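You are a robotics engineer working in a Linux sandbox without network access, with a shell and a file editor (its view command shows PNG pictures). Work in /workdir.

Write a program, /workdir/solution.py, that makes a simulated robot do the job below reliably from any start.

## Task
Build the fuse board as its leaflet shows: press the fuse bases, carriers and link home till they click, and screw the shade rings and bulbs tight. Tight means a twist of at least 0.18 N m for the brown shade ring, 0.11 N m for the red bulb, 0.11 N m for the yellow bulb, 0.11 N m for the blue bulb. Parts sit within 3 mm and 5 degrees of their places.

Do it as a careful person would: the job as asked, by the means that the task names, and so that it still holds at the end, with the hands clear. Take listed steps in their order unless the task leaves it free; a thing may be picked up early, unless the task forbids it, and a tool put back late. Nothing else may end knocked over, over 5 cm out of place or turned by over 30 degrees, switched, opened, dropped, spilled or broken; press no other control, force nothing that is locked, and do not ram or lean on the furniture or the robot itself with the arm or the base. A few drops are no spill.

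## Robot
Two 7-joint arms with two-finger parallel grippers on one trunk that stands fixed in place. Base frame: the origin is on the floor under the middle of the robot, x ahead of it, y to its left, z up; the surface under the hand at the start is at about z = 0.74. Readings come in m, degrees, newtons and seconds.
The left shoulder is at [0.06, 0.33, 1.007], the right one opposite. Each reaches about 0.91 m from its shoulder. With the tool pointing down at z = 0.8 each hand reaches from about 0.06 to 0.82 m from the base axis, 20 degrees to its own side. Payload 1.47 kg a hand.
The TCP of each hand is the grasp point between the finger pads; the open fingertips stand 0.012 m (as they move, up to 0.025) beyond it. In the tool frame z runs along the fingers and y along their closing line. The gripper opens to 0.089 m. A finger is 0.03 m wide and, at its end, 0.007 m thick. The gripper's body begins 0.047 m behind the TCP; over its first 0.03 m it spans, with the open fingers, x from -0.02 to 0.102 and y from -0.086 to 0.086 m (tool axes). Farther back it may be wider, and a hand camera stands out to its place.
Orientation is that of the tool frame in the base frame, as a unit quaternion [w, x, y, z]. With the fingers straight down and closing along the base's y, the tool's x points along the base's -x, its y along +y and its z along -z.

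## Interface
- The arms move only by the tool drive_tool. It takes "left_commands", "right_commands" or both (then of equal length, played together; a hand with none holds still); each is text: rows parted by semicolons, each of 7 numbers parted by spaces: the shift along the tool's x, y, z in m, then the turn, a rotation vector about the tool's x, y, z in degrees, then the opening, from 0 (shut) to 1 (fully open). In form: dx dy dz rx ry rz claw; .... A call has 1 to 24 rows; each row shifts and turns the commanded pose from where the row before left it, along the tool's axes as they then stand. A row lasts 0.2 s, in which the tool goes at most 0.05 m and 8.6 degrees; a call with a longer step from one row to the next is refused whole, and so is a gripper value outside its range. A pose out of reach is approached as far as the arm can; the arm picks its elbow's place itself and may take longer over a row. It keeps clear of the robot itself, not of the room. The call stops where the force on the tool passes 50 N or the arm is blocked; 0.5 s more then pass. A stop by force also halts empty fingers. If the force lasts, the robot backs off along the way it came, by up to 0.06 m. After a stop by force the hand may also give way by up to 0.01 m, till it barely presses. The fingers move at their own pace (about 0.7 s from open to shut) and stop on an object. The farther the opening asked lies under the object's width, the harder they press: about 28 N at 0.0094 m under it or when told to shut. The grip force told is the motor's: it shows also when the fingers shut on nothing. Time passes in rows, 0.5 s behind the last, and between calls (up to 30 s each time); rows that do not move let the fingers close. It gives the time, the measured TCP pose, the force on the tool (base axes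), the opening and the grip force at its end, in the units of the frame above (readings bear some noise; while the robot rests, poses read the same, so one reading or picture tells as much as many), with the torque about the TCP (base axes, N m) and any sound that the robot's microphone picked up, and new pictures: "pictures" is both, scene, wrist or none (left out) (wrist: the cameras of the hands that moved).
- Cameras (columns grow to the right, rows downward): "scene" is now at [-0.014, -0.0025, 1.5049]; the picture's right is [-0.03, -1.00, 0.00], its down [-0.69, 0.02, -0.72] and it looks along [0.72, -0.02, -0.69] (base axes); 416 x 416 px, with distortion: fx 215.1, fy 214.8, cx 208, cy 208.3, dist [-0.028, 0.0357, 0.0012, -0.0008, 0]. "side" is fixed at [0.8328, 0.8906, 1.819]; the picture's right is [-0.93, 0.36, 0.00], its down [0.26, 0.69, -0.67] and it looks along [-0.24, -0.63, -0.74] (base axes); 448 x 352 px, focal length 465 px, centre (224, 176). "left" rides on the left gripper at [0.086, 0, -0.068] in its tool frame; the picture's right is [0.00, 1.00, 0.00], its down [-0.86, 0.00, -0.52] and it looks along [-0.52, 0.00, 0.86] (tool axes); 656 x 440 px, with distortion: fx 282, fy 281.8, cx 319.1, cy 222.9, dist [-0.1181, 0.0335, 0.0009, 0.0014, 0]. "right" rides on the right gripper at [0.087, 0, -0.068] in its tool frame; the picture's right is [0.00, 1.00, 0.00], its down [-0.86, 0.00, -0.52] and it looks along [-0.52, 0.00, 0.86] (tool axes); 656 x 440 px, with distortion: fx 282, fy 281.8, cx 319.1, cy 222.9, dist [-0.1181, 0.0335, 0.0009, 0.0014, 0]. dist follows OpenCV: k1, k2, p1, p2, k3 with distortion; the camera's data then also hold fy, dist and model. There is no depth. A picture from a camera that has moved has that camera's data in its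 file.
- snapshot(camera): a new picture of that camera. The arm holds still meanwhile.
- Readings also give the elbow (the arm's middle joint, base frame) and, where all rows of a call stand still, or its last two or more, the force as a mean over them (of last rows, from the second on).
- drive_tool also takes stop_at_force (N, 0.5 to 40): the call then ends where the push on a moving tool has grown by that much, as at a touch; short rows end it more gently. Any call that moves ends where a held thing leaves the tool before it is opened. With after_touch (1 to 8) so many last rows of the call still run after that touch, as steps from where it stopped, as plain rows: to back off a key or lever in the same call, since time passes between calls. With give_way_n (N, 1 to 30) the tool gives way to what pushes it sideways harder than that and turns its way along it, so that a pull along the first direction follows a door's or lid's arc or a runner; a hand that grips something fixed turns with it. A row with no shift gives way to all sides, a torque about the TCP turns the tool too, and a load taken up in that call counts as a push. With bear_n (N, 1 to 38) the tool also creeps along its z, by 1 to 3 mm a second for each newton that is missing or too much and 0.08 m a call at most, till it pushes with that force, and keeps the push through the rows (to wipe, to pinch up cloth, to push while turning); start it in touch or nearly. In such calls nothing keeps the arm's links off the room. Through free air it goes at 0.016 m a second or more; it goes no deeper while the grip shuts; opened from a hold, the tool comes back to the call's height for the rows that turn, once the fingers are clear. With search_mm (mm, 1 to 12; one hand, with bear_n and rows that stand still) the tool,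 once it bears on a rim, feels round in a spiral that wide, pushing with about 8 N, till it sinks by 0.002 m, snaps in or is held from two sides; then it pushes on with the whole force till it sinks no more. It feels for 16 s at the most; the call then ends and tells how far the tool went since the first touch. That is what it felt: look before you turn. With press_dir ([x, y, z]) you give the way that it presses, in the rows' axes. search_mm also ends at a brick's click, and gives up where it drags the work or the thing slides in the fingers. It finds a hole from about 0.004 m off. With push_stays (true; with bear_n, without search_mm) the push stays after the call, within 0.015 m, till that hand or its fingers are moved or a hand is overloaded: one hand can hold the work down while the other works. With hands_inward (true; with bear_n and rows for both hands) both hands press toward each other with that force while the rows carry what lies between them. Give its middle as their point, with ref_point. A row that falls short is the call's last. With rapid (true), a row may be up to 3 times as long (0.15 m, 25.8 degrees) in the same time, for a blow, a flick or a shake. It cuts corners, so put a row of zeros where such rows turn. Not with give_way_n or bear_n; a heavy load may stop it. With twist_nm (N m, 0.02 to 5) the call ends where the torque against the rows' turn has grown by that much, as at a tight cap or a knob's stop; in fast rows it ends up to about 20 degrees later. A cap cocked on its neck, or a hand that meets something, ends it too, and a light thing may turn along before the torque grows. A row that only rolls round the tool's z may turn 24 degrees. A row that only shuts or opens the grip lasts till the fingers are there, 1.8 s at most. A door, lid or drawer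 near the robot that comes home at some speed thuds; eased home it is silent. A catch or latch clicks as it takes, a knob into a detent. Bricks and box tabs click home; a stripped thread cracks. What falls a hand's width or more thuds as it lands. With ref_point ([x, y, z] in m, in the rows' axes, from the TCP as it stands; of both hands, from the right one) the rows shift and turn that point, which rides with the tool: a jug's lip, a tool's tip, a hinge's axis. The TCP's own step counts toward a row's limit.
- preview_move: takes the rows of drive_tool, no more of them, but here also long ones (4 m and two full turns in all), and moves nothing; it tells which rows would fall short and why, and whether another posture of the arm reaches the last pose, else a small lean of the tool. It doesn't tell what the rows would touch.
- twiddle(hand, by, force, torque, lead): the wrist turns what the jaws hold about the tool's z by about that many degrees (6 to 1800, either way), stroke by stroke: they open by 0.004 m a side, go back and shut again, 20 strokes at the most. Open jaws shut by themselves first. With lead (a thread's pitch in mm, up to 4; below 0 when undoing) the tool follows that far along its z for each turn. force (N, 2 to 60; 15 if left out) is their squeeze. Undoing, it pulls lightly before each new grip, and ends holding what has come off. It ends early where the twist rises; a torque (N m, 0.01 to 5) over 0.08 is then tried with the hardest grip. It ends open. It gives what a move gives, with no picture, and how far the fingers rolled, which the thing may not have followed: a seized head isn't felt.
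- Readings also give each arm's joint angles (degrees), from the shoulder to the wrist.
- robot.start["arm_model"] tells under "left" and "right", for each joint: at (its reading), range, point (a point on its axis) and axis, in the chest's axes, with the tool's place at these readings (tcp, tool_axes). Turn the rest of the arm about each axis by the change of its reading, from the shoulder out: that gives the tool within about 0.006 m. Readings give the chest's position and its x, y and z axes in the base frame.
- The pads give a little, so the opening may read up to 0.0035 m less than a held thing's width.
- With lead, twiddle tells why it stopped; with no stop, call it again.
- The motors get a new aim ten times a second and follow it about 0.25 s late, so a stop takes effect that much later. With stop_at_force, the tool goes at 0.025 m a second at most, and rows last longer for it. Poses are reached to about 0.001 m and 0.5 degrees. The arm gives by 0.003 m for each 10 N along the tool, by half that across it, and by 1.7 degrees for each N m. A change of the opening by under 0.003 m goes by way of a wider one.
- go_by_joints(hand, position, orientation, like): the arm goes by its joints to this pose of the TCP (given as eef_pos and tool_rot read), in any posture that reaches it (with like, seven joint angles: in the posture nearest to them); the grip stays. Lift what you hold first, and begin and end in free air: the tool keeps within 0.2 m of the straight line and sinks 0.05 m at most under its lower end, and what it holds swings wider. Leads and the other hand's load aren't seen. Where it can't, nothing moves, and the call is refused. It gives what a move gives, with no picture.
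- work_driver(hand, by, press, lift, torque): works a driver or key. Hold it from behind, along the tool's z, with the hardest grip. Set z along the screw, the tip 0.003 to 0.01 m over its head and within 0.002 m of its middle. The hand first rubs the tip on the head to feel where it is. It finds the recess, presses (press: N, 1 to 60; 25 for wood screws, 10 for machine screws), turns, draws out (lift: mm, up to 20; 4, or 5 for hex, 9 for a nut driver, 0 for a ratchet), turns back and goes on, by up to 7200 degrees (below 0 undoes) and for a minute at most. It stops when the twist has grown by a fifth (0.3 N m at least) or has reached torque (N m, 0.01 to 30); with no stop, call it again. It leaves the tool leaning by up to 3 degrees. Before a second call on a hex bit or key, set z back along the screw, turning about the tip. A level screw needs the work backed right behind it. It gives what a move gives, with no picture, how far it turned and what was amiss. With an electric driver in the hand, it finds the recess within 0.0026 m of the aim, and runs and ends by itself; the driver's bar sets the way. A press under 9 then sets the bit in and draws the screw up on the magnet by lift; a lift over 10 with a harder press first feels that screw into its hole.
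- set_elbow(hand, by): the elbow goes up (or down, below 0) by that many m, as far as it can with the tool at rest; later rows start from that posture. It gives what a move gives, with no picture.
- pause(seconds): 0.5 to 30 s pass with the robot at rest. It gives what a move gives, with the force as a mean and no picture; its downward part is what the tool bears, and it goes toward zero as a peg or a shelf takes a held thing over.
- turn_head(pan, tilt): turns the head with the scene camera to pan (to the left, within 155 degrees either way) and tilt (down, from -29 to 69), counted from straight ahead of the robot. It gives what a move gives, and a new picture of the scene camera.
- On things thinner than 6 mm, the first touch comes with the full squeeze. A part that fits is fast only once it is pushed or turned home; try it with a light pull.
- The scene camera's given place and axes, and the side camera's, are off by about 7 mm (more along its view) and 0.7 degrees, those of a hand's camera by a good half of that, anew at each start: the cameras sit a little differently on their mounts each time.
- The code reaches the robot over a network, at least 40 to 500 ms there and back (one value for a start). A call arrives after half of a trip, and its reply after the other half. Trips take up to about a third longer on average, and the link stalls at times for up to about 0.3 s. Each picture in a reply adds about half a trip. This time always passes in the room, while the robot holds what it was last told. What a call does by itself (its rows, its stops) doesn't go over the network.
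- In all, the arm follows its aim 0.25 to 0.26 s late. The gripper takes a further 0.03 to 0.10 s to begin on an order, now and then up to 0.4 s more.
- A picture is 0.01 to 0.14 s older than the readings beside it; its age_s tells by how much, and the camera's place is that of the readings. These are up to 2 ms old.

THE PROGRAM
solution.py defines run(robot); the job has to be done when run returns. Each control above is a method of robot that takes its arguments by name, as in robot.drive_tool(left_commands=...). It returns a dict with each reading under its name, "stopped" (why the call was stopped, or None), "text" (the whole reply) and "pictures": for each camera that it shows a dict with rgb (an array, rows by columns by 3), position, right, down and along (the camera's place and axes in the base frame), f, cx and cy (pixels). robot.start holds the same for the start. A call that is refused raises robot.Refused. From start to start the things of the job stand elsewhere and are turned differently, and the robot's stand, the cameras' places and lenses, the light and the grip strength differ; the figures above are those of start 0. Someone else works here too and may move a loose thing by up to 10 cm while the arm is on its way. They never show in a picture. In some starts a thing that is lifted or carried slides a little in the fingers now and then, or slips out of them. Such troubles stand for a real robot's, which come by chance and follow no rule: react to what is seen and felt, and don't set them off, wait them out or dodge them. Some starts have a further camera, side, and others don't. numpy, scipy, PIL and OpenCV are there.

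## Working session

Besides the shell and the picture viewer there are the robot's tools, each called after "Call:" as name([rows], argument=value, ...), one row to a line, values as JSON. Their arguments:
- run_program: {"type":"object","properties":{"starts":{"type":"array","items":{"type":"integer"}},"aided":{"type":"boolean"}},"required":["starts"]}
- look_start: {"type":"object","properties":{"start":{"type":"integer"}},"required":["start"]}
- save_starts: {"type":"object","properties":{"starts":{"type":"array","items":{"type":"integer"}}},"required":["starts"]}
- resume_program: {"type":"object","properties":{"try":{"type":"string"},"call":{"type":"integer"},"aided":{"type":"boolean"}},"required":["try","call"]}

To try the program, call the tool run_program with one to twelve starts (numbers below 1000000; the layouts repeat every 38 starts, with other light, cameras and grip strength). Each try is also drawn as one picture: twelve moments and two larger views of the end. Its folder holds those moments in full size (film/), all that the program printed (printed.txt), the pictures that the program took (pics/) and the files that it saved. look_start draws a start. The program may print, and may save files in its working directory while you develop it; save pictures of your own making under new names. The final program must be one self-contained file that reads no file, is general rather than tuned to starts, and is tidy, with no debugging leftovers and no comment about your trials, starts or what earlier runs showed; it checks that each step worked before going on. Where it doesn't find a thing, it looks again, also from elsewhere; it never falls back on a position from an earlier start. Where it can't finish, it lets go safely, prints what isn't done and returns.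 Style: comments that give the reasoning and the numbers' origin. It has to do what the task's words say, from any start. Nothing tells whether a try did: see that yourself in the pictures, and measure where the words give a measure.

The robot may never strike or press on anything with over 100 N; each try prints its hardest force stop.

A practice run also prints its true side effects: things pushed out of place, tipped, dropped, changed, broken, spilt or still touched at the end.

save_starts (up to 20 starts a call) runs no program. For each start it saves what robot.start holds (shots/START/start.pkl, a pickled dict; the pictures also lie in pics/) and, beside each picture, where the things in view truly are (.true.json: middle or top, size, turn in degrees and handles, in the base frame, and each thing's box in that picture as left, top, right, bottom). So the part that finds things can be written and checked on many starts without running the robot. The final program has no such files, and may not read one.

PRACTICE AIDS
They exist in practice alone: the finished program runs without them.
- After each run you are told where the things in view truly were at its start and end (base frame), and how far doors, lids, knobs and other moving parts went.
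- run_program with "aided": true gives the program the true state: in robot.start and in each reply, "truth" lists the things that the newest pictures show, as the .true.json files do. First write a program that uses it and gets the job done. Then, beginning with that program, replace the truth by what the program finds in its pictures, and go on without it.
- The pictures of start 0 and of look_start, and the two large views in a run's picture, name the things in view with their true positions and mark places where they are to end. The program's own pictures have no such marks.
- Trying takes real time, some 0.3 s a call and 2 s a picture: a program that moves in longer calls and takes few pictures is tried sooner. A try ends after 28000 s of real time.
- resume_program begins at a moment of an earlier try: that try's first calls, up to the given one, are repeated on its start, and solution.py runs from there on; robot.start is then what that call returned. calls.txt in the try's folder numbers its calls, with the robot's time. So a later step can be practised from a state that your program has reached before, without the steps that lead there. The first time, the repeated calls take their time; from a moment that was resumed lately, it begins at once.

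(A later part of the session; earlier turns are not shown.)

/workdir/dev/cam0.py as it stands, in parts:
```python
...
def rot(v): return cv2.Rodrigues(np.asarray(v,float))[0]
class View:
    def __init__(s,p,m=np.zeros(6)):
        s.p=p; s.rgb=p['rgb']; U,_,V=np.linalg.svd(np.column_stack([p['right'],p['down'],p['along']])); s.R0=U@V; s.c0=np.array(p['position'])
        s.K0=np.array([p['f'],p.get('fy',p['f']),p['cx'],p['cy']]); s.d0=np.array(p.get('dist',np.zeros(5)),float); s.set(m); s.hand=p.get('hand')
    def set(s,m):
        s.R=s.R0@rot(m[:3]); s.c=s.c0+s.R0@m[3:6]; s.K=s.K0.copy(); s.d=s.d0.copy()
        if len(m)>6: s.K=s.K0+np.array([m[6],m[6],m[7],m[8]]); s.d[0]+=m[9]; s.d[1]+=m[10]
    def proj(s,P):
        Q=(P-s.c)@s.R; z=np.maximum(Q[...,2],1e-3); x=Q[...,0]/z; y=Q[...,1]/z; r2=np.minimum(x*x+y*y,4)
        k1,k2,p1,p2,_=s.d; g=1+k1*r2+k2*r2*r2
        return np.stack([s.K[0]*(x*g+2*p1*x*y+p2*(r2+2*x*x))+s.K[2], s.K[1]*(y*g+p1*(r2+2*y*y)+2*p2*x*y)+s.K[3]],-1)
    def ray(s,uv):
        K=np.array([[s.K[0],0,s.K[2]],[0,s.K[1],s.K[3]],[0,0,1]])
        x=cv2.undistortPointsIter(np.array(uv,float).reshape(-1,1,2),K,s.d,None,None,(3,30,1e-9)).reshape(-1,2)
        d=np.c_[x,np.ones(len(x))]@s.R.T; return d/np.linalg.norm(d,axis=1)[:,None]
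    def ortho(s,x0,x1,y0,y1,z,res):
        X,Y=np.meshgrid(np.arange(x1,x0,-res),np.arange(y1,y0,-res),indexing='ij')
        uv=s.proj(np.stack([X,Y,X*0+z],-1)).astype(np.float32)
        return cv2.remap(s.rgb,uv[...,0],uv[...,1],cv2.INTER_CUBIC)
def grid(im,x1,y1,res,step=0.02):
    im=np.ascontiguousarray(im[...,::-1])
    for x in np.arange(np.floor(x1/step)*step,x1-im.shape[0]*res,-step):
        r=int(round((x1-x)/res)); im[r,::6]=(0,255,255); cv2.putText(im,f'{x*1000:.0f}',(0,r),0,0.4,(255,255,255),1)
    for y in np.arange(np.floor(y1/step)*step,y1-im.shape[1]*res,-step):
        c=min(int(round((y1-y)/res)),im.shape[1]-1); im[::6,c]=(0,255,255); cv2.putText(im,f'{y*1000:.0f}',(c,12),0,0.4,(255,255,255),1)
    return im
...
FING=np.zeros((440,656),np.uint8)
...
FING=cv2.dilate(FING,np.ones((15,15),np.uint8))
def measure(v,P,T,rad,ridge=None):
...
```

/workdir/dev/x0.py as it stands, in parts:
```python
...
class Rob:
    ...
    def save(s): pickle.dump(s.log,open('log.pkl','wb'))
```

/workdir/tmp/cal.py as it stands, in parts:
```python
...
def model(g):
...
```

```bash
cd /workdir; cat > tmp/f.py <<'E'
import sys; sys.path.insert(0,'/workdir/dev')
from cam0 import *
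L=pickle.load(open('runs/006_start0/log.pkl','rb'))
ims=[]
for i in (9,26):
    p=L[i]; h=p['hand']; Rt=Rot.from_quat(np.roll(p['read'][h+'_tool_rot'],-1)).as_matrix(); pt=np.array(p['read'][h+'_eef_pos'])
    im=(255*(p['rgb']/255)**0.5).astype(np.uint8)[...,::-1]
    S=2.7; im=cv2.resize(im,None,fx=S,fy=S,interpolation=cv2.INTER_CUBIC)
    m=np.load(f'tmp/mount_{h}.npy'); m[5]-=0.0012
    for mm,col in((np.zeros(6),(0,0,255)),(m,(0,255,0))):
        v=View(p,mm)
        for sg in(-1,1):
            P=np.array([[.015,sg*.0445,-.026],[.015,sg*.0445,.012],[-.015,sg*.0445,.012],[-.015,sg*.0445,-.026],[.015,sg*.0445,-.026],[.015,sg*.0445,.012],[.015,sg*.0515,.012]])
            cv2.polylines(im,[((v.proj(P@Rt.T+pt)+.5)*S-.5).round().astype(int)],False,col,1)
    ims.append(im[620:][::-1,::-1])
cv2.imwrite('tmp/a.png',np.vstack(ims))
E
python3 tmp/f.py
```

```text
(no output)
```

View /workdir/tmp/a.png

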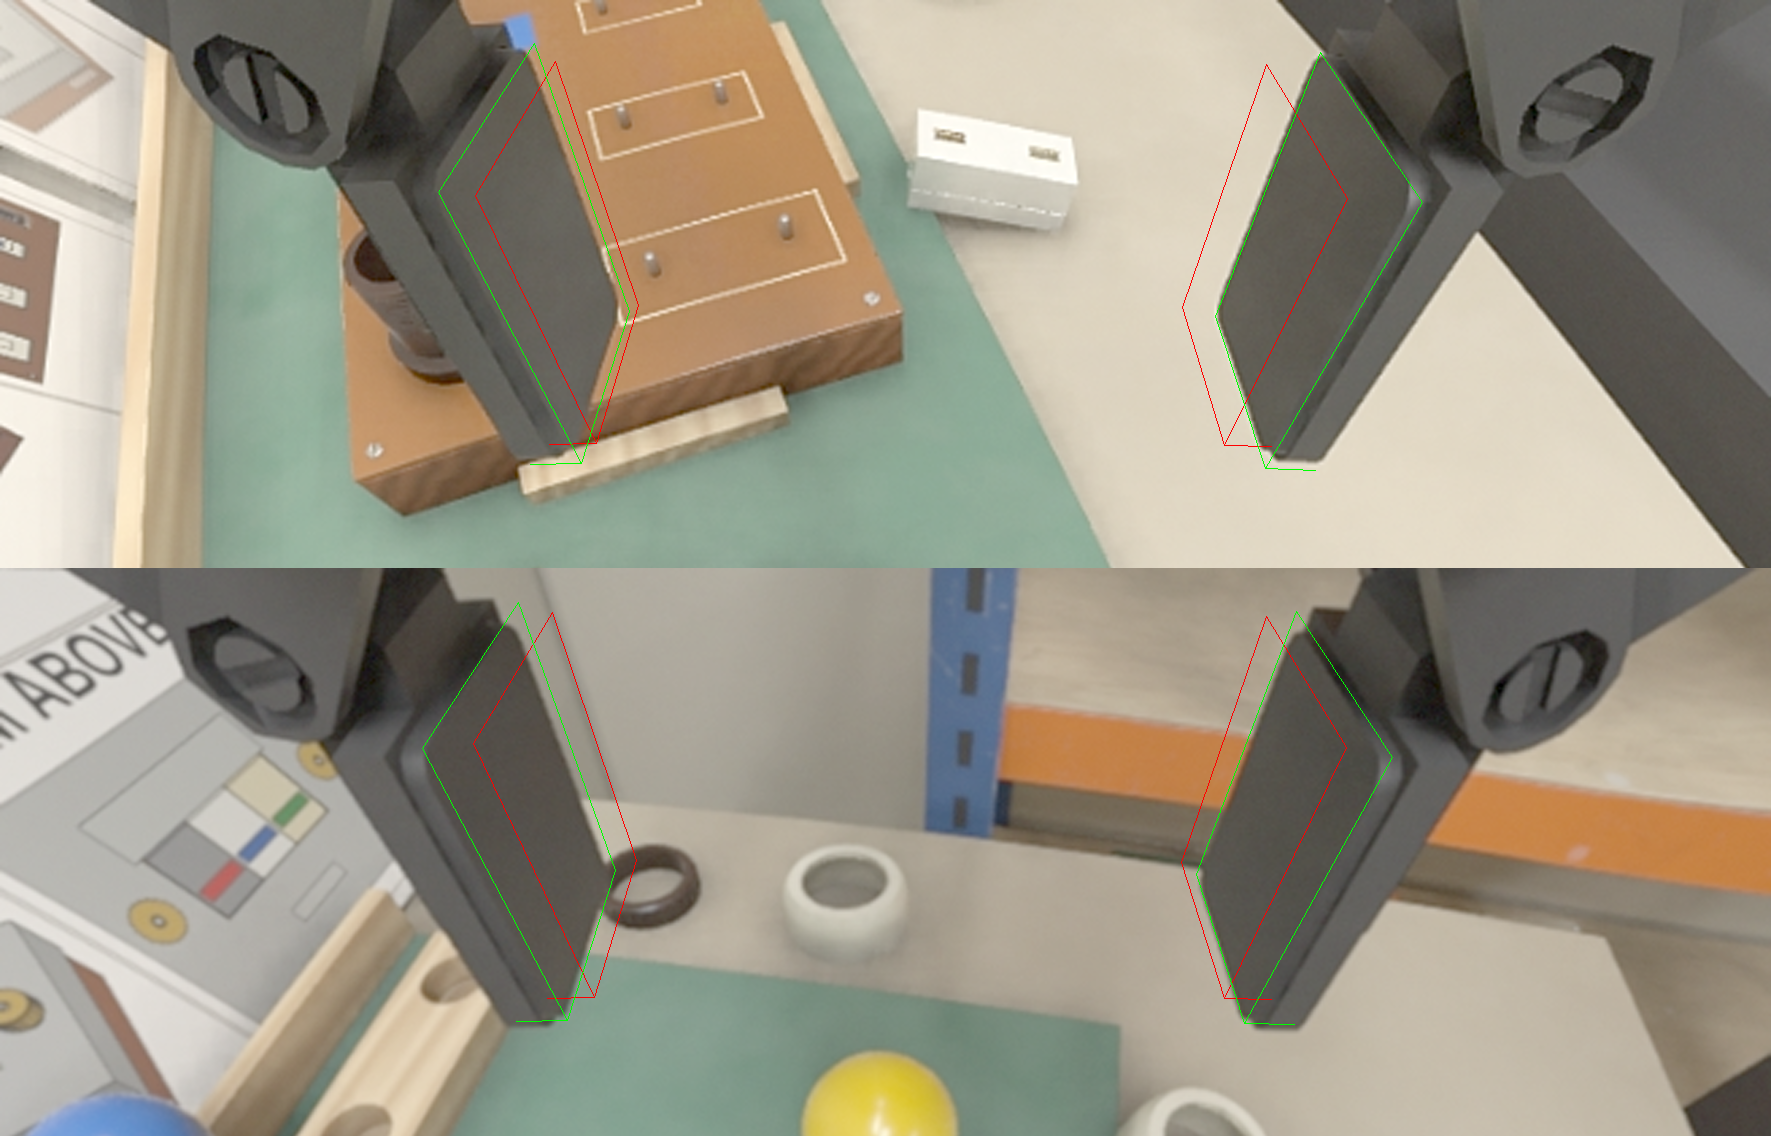

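```bash
cd /workdir; python3 - <<'E'
s=open('dev/cam0.py').read()
s=s.replace("s.c0=np.array(p['position'])\n","""s.c0=np.array(p['position'])
        if 'read' in p and p['hand'] in('left','right'):
            h=p['hand']; Rt=Rot.from_quat(np.roll(p['read'][h+'_tool_rot'],-1)).as_matrix(); s.R0=Rt@RM; s.c0=np.array(p['read'][h+'_eef_pos'])+Rt@[0.0865,0,-0.0675]; s.Rt=Rt; s.pt=np.array(p['read'][h+'_eef_pos'])
""").replace("class View","a_=np.radians(31.1); RM=np.array([[0,-np.cos(a_),-np.sin(a_)],[1,0,0],[0,-np.sin(a_),np.cos(a_)]])\nclass View")
open('dev/cam0.py','w').write(s)
E
python3 tmp/cal4.py
cat > tmp/m.py <<'E'
import pickle,numpy as np,cv2,sys
def ld(s): return pickle.load(open(f'/workdir/shots/{s}/start.pkl','rb'))
ims=[]
for s in range(24):
    d=ld(s); im=d['pictures']['left' if s%2 else 'right']['rgb'][::-1,::-1][:200]
    im=np.ascontiguousarray(im[:,100:556]); 
    for x,y in((110,169),(367,169)): cv2.drawMarker(im,(x,y),(255,0,0),0,10)
    ims.append(im)
cv2.imwrite('tmp/a.png',np.vstack([np.hstack(ims[i:i+4]) for i in range(0,24,4)])[...,::-1])
E
python3 tmp/m.py
```

```text
left {'x': 632.88, 'y': 5.41, 'z': 782.52, 'yaw': 0.02, 'bx': 100.0, 'by': 155.1, 'ox': -45.12, 'o1': 104.99, 'o2': 17.89, 'o3': -69.3, 'h1': 42.69, 'w1': 19.78, 'h2': 34.64, 'w2': 16.26, 'h3': 27.67, 'w3': 13.13, 'tx': 11.85, 'tw': 14.19, 'th': 6.21, 'zo': -0.34}
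[ 0.155  0.031 -0.34   1.596  5.291  7.91  -0.96   1.873]
[0.11, 0.07, 0.15, 0.13, 0.12, 0.13, 0.13, 0.12]
left {'x': 632.81, 'y': 5.28, 'z': 782.68, 'yaw': -0.07, 'bx': 100.76, 'by': 156.19, 'ox': -45.5, 'o1': 105.84, 'o2': 18.07, 'o3': -69.84, 'h1': 43.01, 'w1': 19.9, 'h2': 34.9, 'w2': 16.41, 'h3': 27.89, 'w3': 13.22, 'tx': 11.94, 'tw': 14.3, 'th': 6.26, 'zo': -0.26}
[ 0.92  -0.19  -0.204  1.441  5.595  6.838 -1.279 -0.754 -2.332  0.866 -0.576 -0.571  1.82 ]
[0.1, 0.07, 0.15, 0.12, 0.13, 0.13, 0.15, 0.11]
right {'x': 633.27, 'y': 5.04, 'z': 781.53, 'yaw': 0.63, 'bx': 100.22, 'by': 155.48, 'ox': -45.27, 'o1': 105.4, 'o2': 18.12, 'o3': -69.27, 'h1': 42.73, 'w1': 19.77, 'h2': 34.7, 'w2': 16.3, 'h3': 27.73, 'w3': 13.18, 'tx': 11.84, 'tw': 14.27, 'th': 6.25, 'zo': -0.15}
[ 0.418  0.005 -1.334 -0.86   4.957  6.579 -1.47   1.092]
[0.12, 0.14, 0.2, 0.11, 0.1, 0.07, 0.14, 0.09]
right {'x': 633.24, 'y': 5.12, 'z': 781.47, 'yaw': 0.51, 'bx': 99.98, 'by': 154.93, 'ox': -45.18, 'o1': 105.18, 'o2': 18.06, 'o3': -69.22, 'h1': 42.62, 'w1': 19.7, 'h2': 34.66, 'w2': 16.29, 'h3': 27.69, 'w3': 13.14, 'tx': 11.85, 'tw': 14.24, 'th': 6.25, 'zo': -0.12}
[ 1.419 -0.363 -1.144 -1.213  4.39   7.152 -0.037 -1.341 -3.325  0.875 -0.326 -0.676  0.168]
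[0.09, 0.1, 0.21, 0.11, 0.11, 0.09, 0.12, 0.09]
```

View /workdir/tmp/a.png

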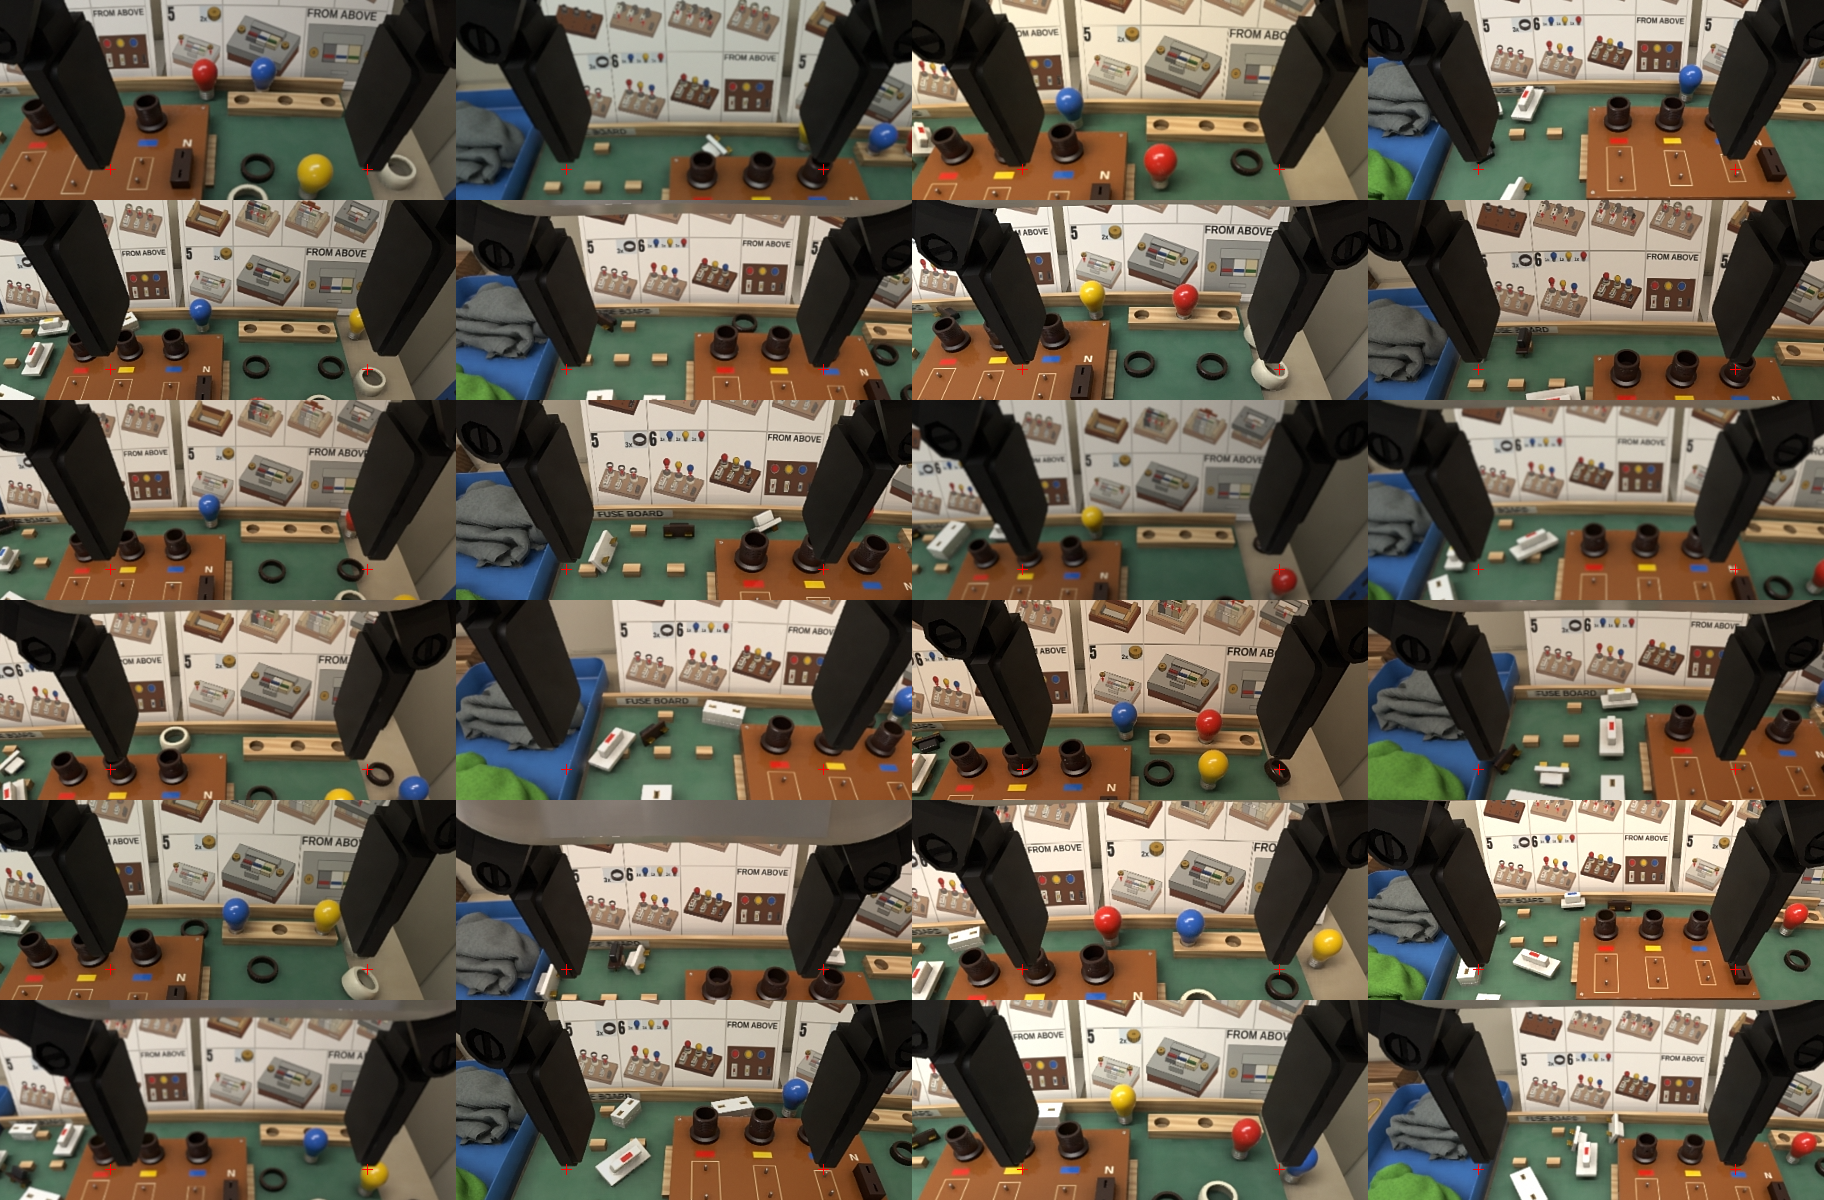

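```bash
cd /workdir; cat > tmp/o.py <<'E'
import sys; sys.path.insert(0,'/workdir/dev')
from cam0 import *
L=pickle.load(open('runs/006_start0/log.pkl','rb'))
M={h:np.load(f'tmp/mount_{h}.npy') for h in('left','right')}
M['right']=M['right']+np.array([0,-0.0057,0.0094,0.001,0,0])
np.save('tmp/mount_right2.npy',M['right'])
V=[View(p,M[p['hand']]) for p in L]
def mosaic(z,x0,x1,y0,y1,res):
    X,Y=np.meshgrid(np.arange(x1,x0,-res),np.arange(y1,y0,-res),indexing='ij'); P=np.stack([X,Y,X*0+z],-1)
    out=np.zeros(X.shape+(3,),np.uint8); best=np.zeros(X.shape)-1
    for v in V:
        uv=v.proj(P).astype(np.float32); d=v.c-P; w=d[...,2]/np.linalg.norm(d,axis=2)
        ok=cv2.remap(1-FING,uv[...,0],uv[...,1],0)>0; w=w*ok*((-d@v.R)[...,2]>0.05)
        im=cv2.remap(v.rgb,uv[...,0],uv[...,1],cv2.INTER_CUBIC); m=w>best; out[m]=im[m]; best[m]=w[m]
    return out
cv2.imwrite('tmp/a.png',grid(mosaic(0.752,0.40,0.92,-0.56,0.56,0.0006),0.92,0.56,0.0006,0.04))
E
python3 tmp/o.py
```

```text
Traceback (most recent call last):
  File "/workdir/tmp/o.py", line 16, in <module>
    cv2.imwrite('tmp/a.png',grid(mosaic(0.752,0.40,0.92,-0.56,0.56,0.0006),0.92,0.56,0.0006,0.04))
                            ~~~~^^^^^^^^^^^^^^^^^^^^^^^^^^^^^^^^^^^^^^^^^^^^^^^^^^^^^^^^^^^^^^^^^
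  File "/workdir/dev/cam0.py", line 29, in grid
    r=int(round((x1-x)/res)); im[r,::6]=(0,255,255); cv2.putText(im,f'{x*1000:.0f}',(0,r),0,0.4,(255,255,255),1)
                              ~~^^^^^^^
IndexError: index 867 is out of bounds for axis 0 with size 867
```

View /workdir/tmp/a.png

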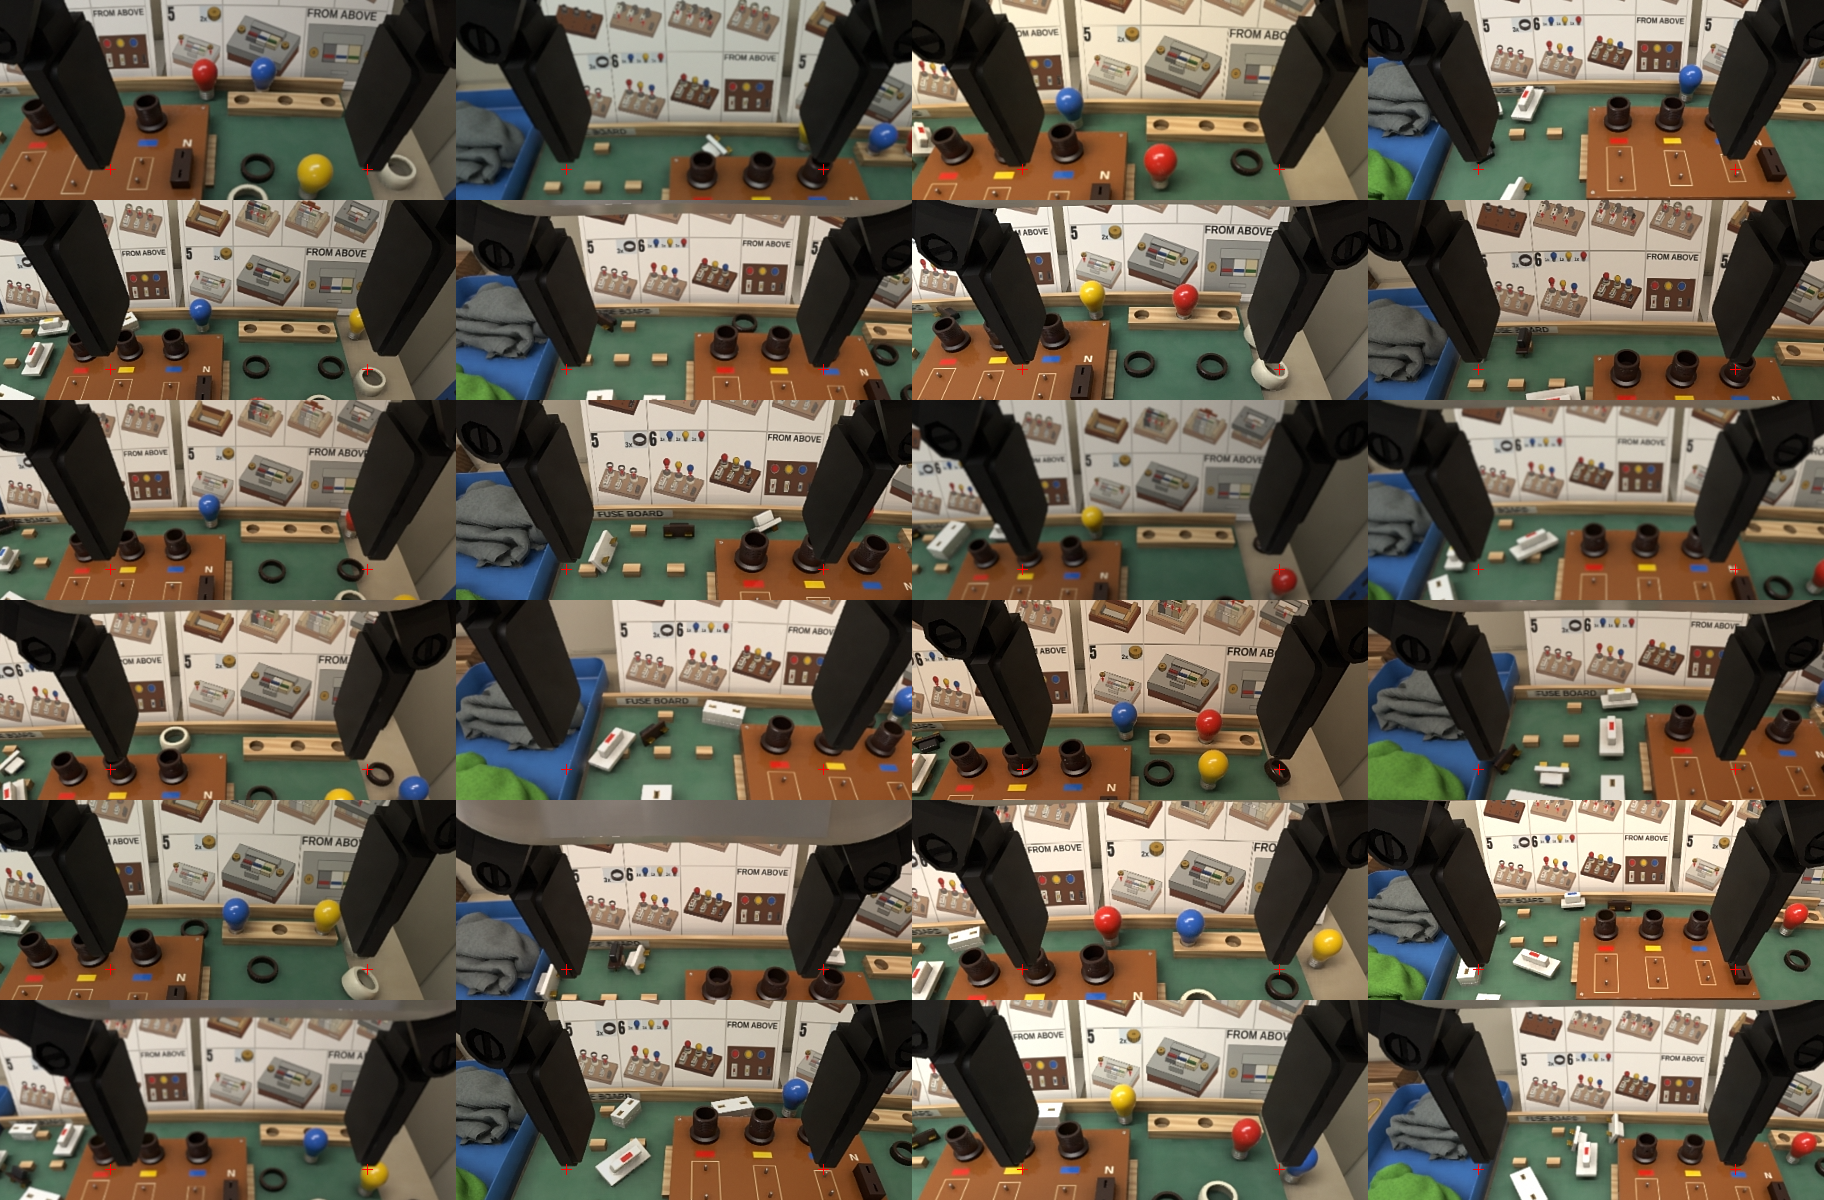

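```bash
cd /workdir; sed -i 's|r=int(round((x1-x)/res));|r=min(int(round((x1-x)/res)),im.shape[0]-1);|' dev/cam0.py
cat > tmp/cal5.py <<'E'
exec(open('tmp/cal.py').read().split("keys=list")[0])
G={'x': 633, 'y': 5.2, 'z': 782, 'yaw': 0.0, 'bx': 100., 'by': 155., 'ox': -45.15, 'o1': 105., 'o2': 18., 'o3': -69.2, 'h1': 42.68, 'w1': 19.75, 'h2': 34.65, 'w2': 16.26, 'h3': 27.67, 'w3': 13.14, 'tx': 11.85, 'tw': 14.22, 'th': 6.22, 'zo': 0}
P,T,rg,eb=model(G)
for h in('left','right'):
    VV=[v for v in V if v.hand==h]; x=np.load(f'tmp/mount_{h}.npy')
    for rad in [7,5,4,3,2,2]:
        for v in VV: v.set(x)
        M=[measure(v,P,T,rad,rg) for v in VV]
        def f(x):
            for v in VV: v.set(x)
            return np.concatenate([((v.proj(P)-m[0])*m[1]).sum(1)[m[2]>6] for v,m in zip(VV,M)])
        r=least_squares(f,x,loss='soft_l1',f_scale=rad/8,x_scale=1e-3); x=r.x
    print(x*1000,np.median(abs(r.fun))); np.save(f'tmp/mount_{h}.npy',x)
E
python3 tmp/cal5.py; sed -i '/^M\[.right.\]=/d;/mount_right2/d' tmp/o.py; python3 tmp/o.py && echo ok
```

```text
[ 0.732 -0.123 -3.459  1.674  4.86   8.323] 0.18117870126754537
[ 3.743 -5.211 -3.644  0.023  4.943  6.708] 0.170974627795048
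ok
```

View /workdir/tmp/a.png

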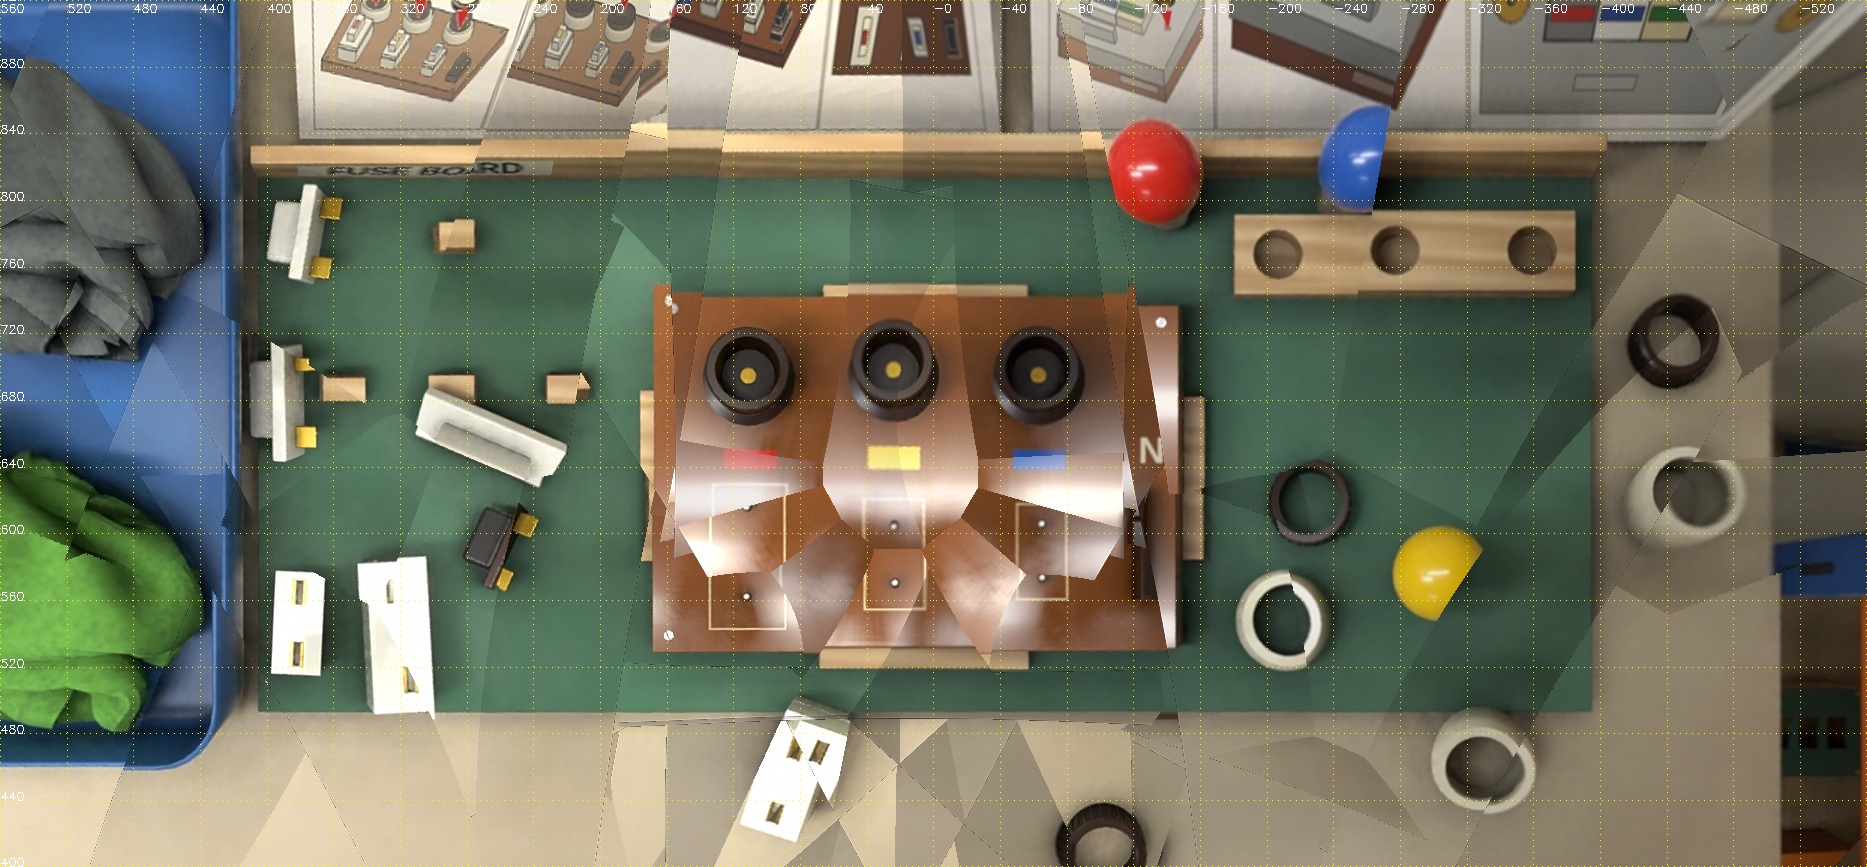

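```bash
cd /workdir; cat > dev/fit0.py <<'E'
from cam0 import *
np.set_printoptions(suppress=True,precision=2,linewidth=170)
def box_edges(b,n):
    lo,hi=np.array(b[0::2],float),np.array(b[1::2],float); out=[]
    for a in range(3):
        i,j=(a+1)%3,(a+2)%3
        for si in(0,1):
            for sj in(0,1):
                k=n[a]; P=np.zeros((k,3)); P[:,a]=lo[a]+(hi[a]-lo[a])*(0.1+0.8*(np.arange(k)+.5)/k); P[:,i]=(lo,hi)[si][i]; P[:,j]=(lo,hi)[sj][j]
                out.append((P,np.tile(np.eye(3)[a],(k,1)),np.tile(np.eye(3)[i]*(2*si-1),(k,1)),np.tile(np.eye(3)[j]*(2*sj-1),(k,1))))
    return [np.vstack(x) for x in zip(*out)]
def blocked(P,C,boxes,eps=0.3):
    B=np.array(boxes,float); lo=B[:,0::2]+eps; hi=B[:,1::2]-eps; d=(C-P); d=np.where(abs(d)<1e-9,1e-9,d)
    t1=(lo[None]-P[:,None])/d[:,None]; t2=(hi[None]-P[:,None])/d[:,None]
    a=np.minimum(t1,t2).max(2); b=np.maximum(t1,t2).min(2)
    return ((b>a)&(b>0)&(a<1)).any(1)
def fit(V,G,model,rads,free=None,draw=None,S=2.5,prior=0.02):
    """model(g,view)->P,T (m), visible"""
    keys=[k for k in G if free is None or k in free]; x=np.array([G[k] for k in keys],float); x0=x.copy()
    gg=lambda x:{**G,**dict(zip(keys,x))}
    for rad in rads:
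        M=[]
        for v in V:
            P,T,vis=model(gg(x),v,True); m=measure(v,P,T,rad); M.append((m[0],m[1],vis&(m[2]>6)))
        def f(x):
            g=gg(x); return np.concatenate([((v.proj(model(g,v,False)[0])-m[0])*m[1]).sum(1)[m[2]] for v,m in zip(V,M)]+[(x-x0)*prior])
        r=least_squares(f,x,loss='cauchy',f_scale=max(rad/5,0.4),max_nfev=8); x=r.x
    print(round(np.median(abs(r.fun)),2),len(r.fun),{k:round(float(a),2) for k,a in zip(keys,x)})
    return gg(x)
def crops(V,g,model,size=300,nc=6,pad=12,nmax=6):
    ims=[]
    for v in V:
        P,T,vis=model(g,v,True); uv=v.proj(P[vis])
        if len(uv)<5: continue
        c=(uv.max(0)+uv.min(0))/2; r=np.ptp(uv,axis=0).max()/2+pad
        if not(0<c[0]<656 and 0<c[1]<440) or FING[int(c[1]),int(c[0])]: continue
        S=size/2/r; A=np.array([[S,0,size/2-S*c[0]],[0,S,size/2-S*c[1]]])
        im=cv2.warpAffine((255*(v.rgb[...,::-1]/255)**0.7).astype(np.uint8),A,(size,size),flags=cv2.INTER_CUBIC)
        for u in uv@A[:,:2].T+A[:,2]: cv2.circle(im,tuple((u*8).round().astype(int)),8,(255,0,255),-1,cv2.LINE_AA,3)
        ims.append((r,im))
    ims=[i for r,i in sorted(ims,key=lambda a:-a[0])[:nmax]]
    while len(ims)%nc or not ims: ims.append(np.zeros((size,size,3),np.uint8))
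    return np.vstack([np.hstack(ims[i:i+nc]) for i in range(0,len(ims),nc)])
def load(f='runs/006_start0/log.pkl'):
    L=pickle.load(open(f,'rb')); M={h:np.load(f'tmp/mount_{h}.npy') for h in('left','right')}
    return [View(p,M[p['hand']]) for p in L]
O=np.array([633,5.2,782.])
E
cat > tmp/s1.py <<'E'
import sys; sys.path.insert(0,'/workdir/dev')
from fit0 import *
V=load()
ST=dict(mat=[-140,190,-400,400,-42,-30],rail=[180,190,-400,400,-30,0],rack=[105,150,-380,-185,-30,-12],
 b1=[45,61,337,361,-30,-15],b2=[45,61,272,296,-30,-15],b3=[45,61,203,227,-30,-15],b4=[137,153,272,296,-30,-15],
 sf=[-113,-101,-62,62,-30,-18],sb=[101,113,-62,62,-30,-18],sl=[-50,50,156,168,-30,-18],sr=[-50,50,-168,-156,-30,-18],nb=[-75,-15,-141,-117,0,20])
BOARD=[-100,100,-155,155,-30,0]
ims=[]
for name,b in ST.items():
    G=dict(zip('x0 x1 y0 y1 z0 z1'.split(),b))
    def model(g,v,vis):
        b=list(g.values()); P,T,N1,N2=box_edges(b,[6,12 if name[0] in 'mr' else 6,3]); ok=None
        if vis:
            C=v.c*1000-O; ok=((((C-P)*N1).sum(1)>0)|(((C-P)*N2).sum(1)>0))&~blocked(P,C,[BOARD]+[x for k,x in ST.items() if k!=name])
        return (P+O)/1000,T,ok
    print(name,end=' '); g=fit(V,G,model,[8,5,3,2],free='x0 x1 y0 y1 z1'.split()); ST[name]=list(g.values())
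    if name in('rack','b1','nb','sf'): ims.append(crops(V,g,model))
cv2.imwrite('tmp/a.png',np.vstack(ims))
E
time python3 tmp/s1.py
```

```text
mat 0.25 280 {'x0': -139.89, 'x1': 153.32, 'y0': -399.45, 'y1': 399.8, 'z1': -29.94}
rail 0.3 735 {'x0': 180.5, 'x1': 190.15, 'y0': -400.18, 'y1': 400.43, 'z1': -4.72}
rack 0.28 919 {'x0': 108.38, 'x1': 152.35, 'y0': -385.21, 'y1': -185.13, 'z1': -12.23}
b1 0.22 676 {'x0': 46.85, 'x1': 62.63, 'y0': 337.43, 'y1': 363.25, 'z1': -16.14}
b2 0.31 642 {'x0': 47.3, 'x1': 62.64, 'y0': 269.27, 'y1': 295.14, 'z1': -16.21}
b3 0.21 852 {'x0': 46.89, 'x1': 62.72, 'y0': 202.37, 'y1': 228.11, 'z1': -16.14}
b4 0.21 743 {'x0': 135.04, 'x1': 150.77, 'y0': 269.47, 'y1': 295.3, 'z1': -16.24}
sf 0.25 335 {'x0': -113.07, 'x1': -100.03, 'y0': -61.84, 'y1': 61.85, 'z1': -20.13}
sb 0.19 212 {'x0': 102.33, 'x1': 113.11, 'y0': -61.79, 'y1': 62.09, 'z1': -20.24}
sl 0.17 275 {'x0': -50.15, 'x1': 49.62, 'y0': 156.12, 'y1': 168.04, 'z1': -20.17}
sr 0.23 299 {'x0': -50.06, 'x1': 50.02, 'y0': -167.81, 'y1': -155.96, 'z1': -20.25}
nb 0.27 706 {'x0': -72.92, 'x1': -17.1, 'y0': -139.78, 'y1': -116.15, 'z1': 17.78}
real	0m23.329s
user	0m23.096s
sys	0m0.396s
```

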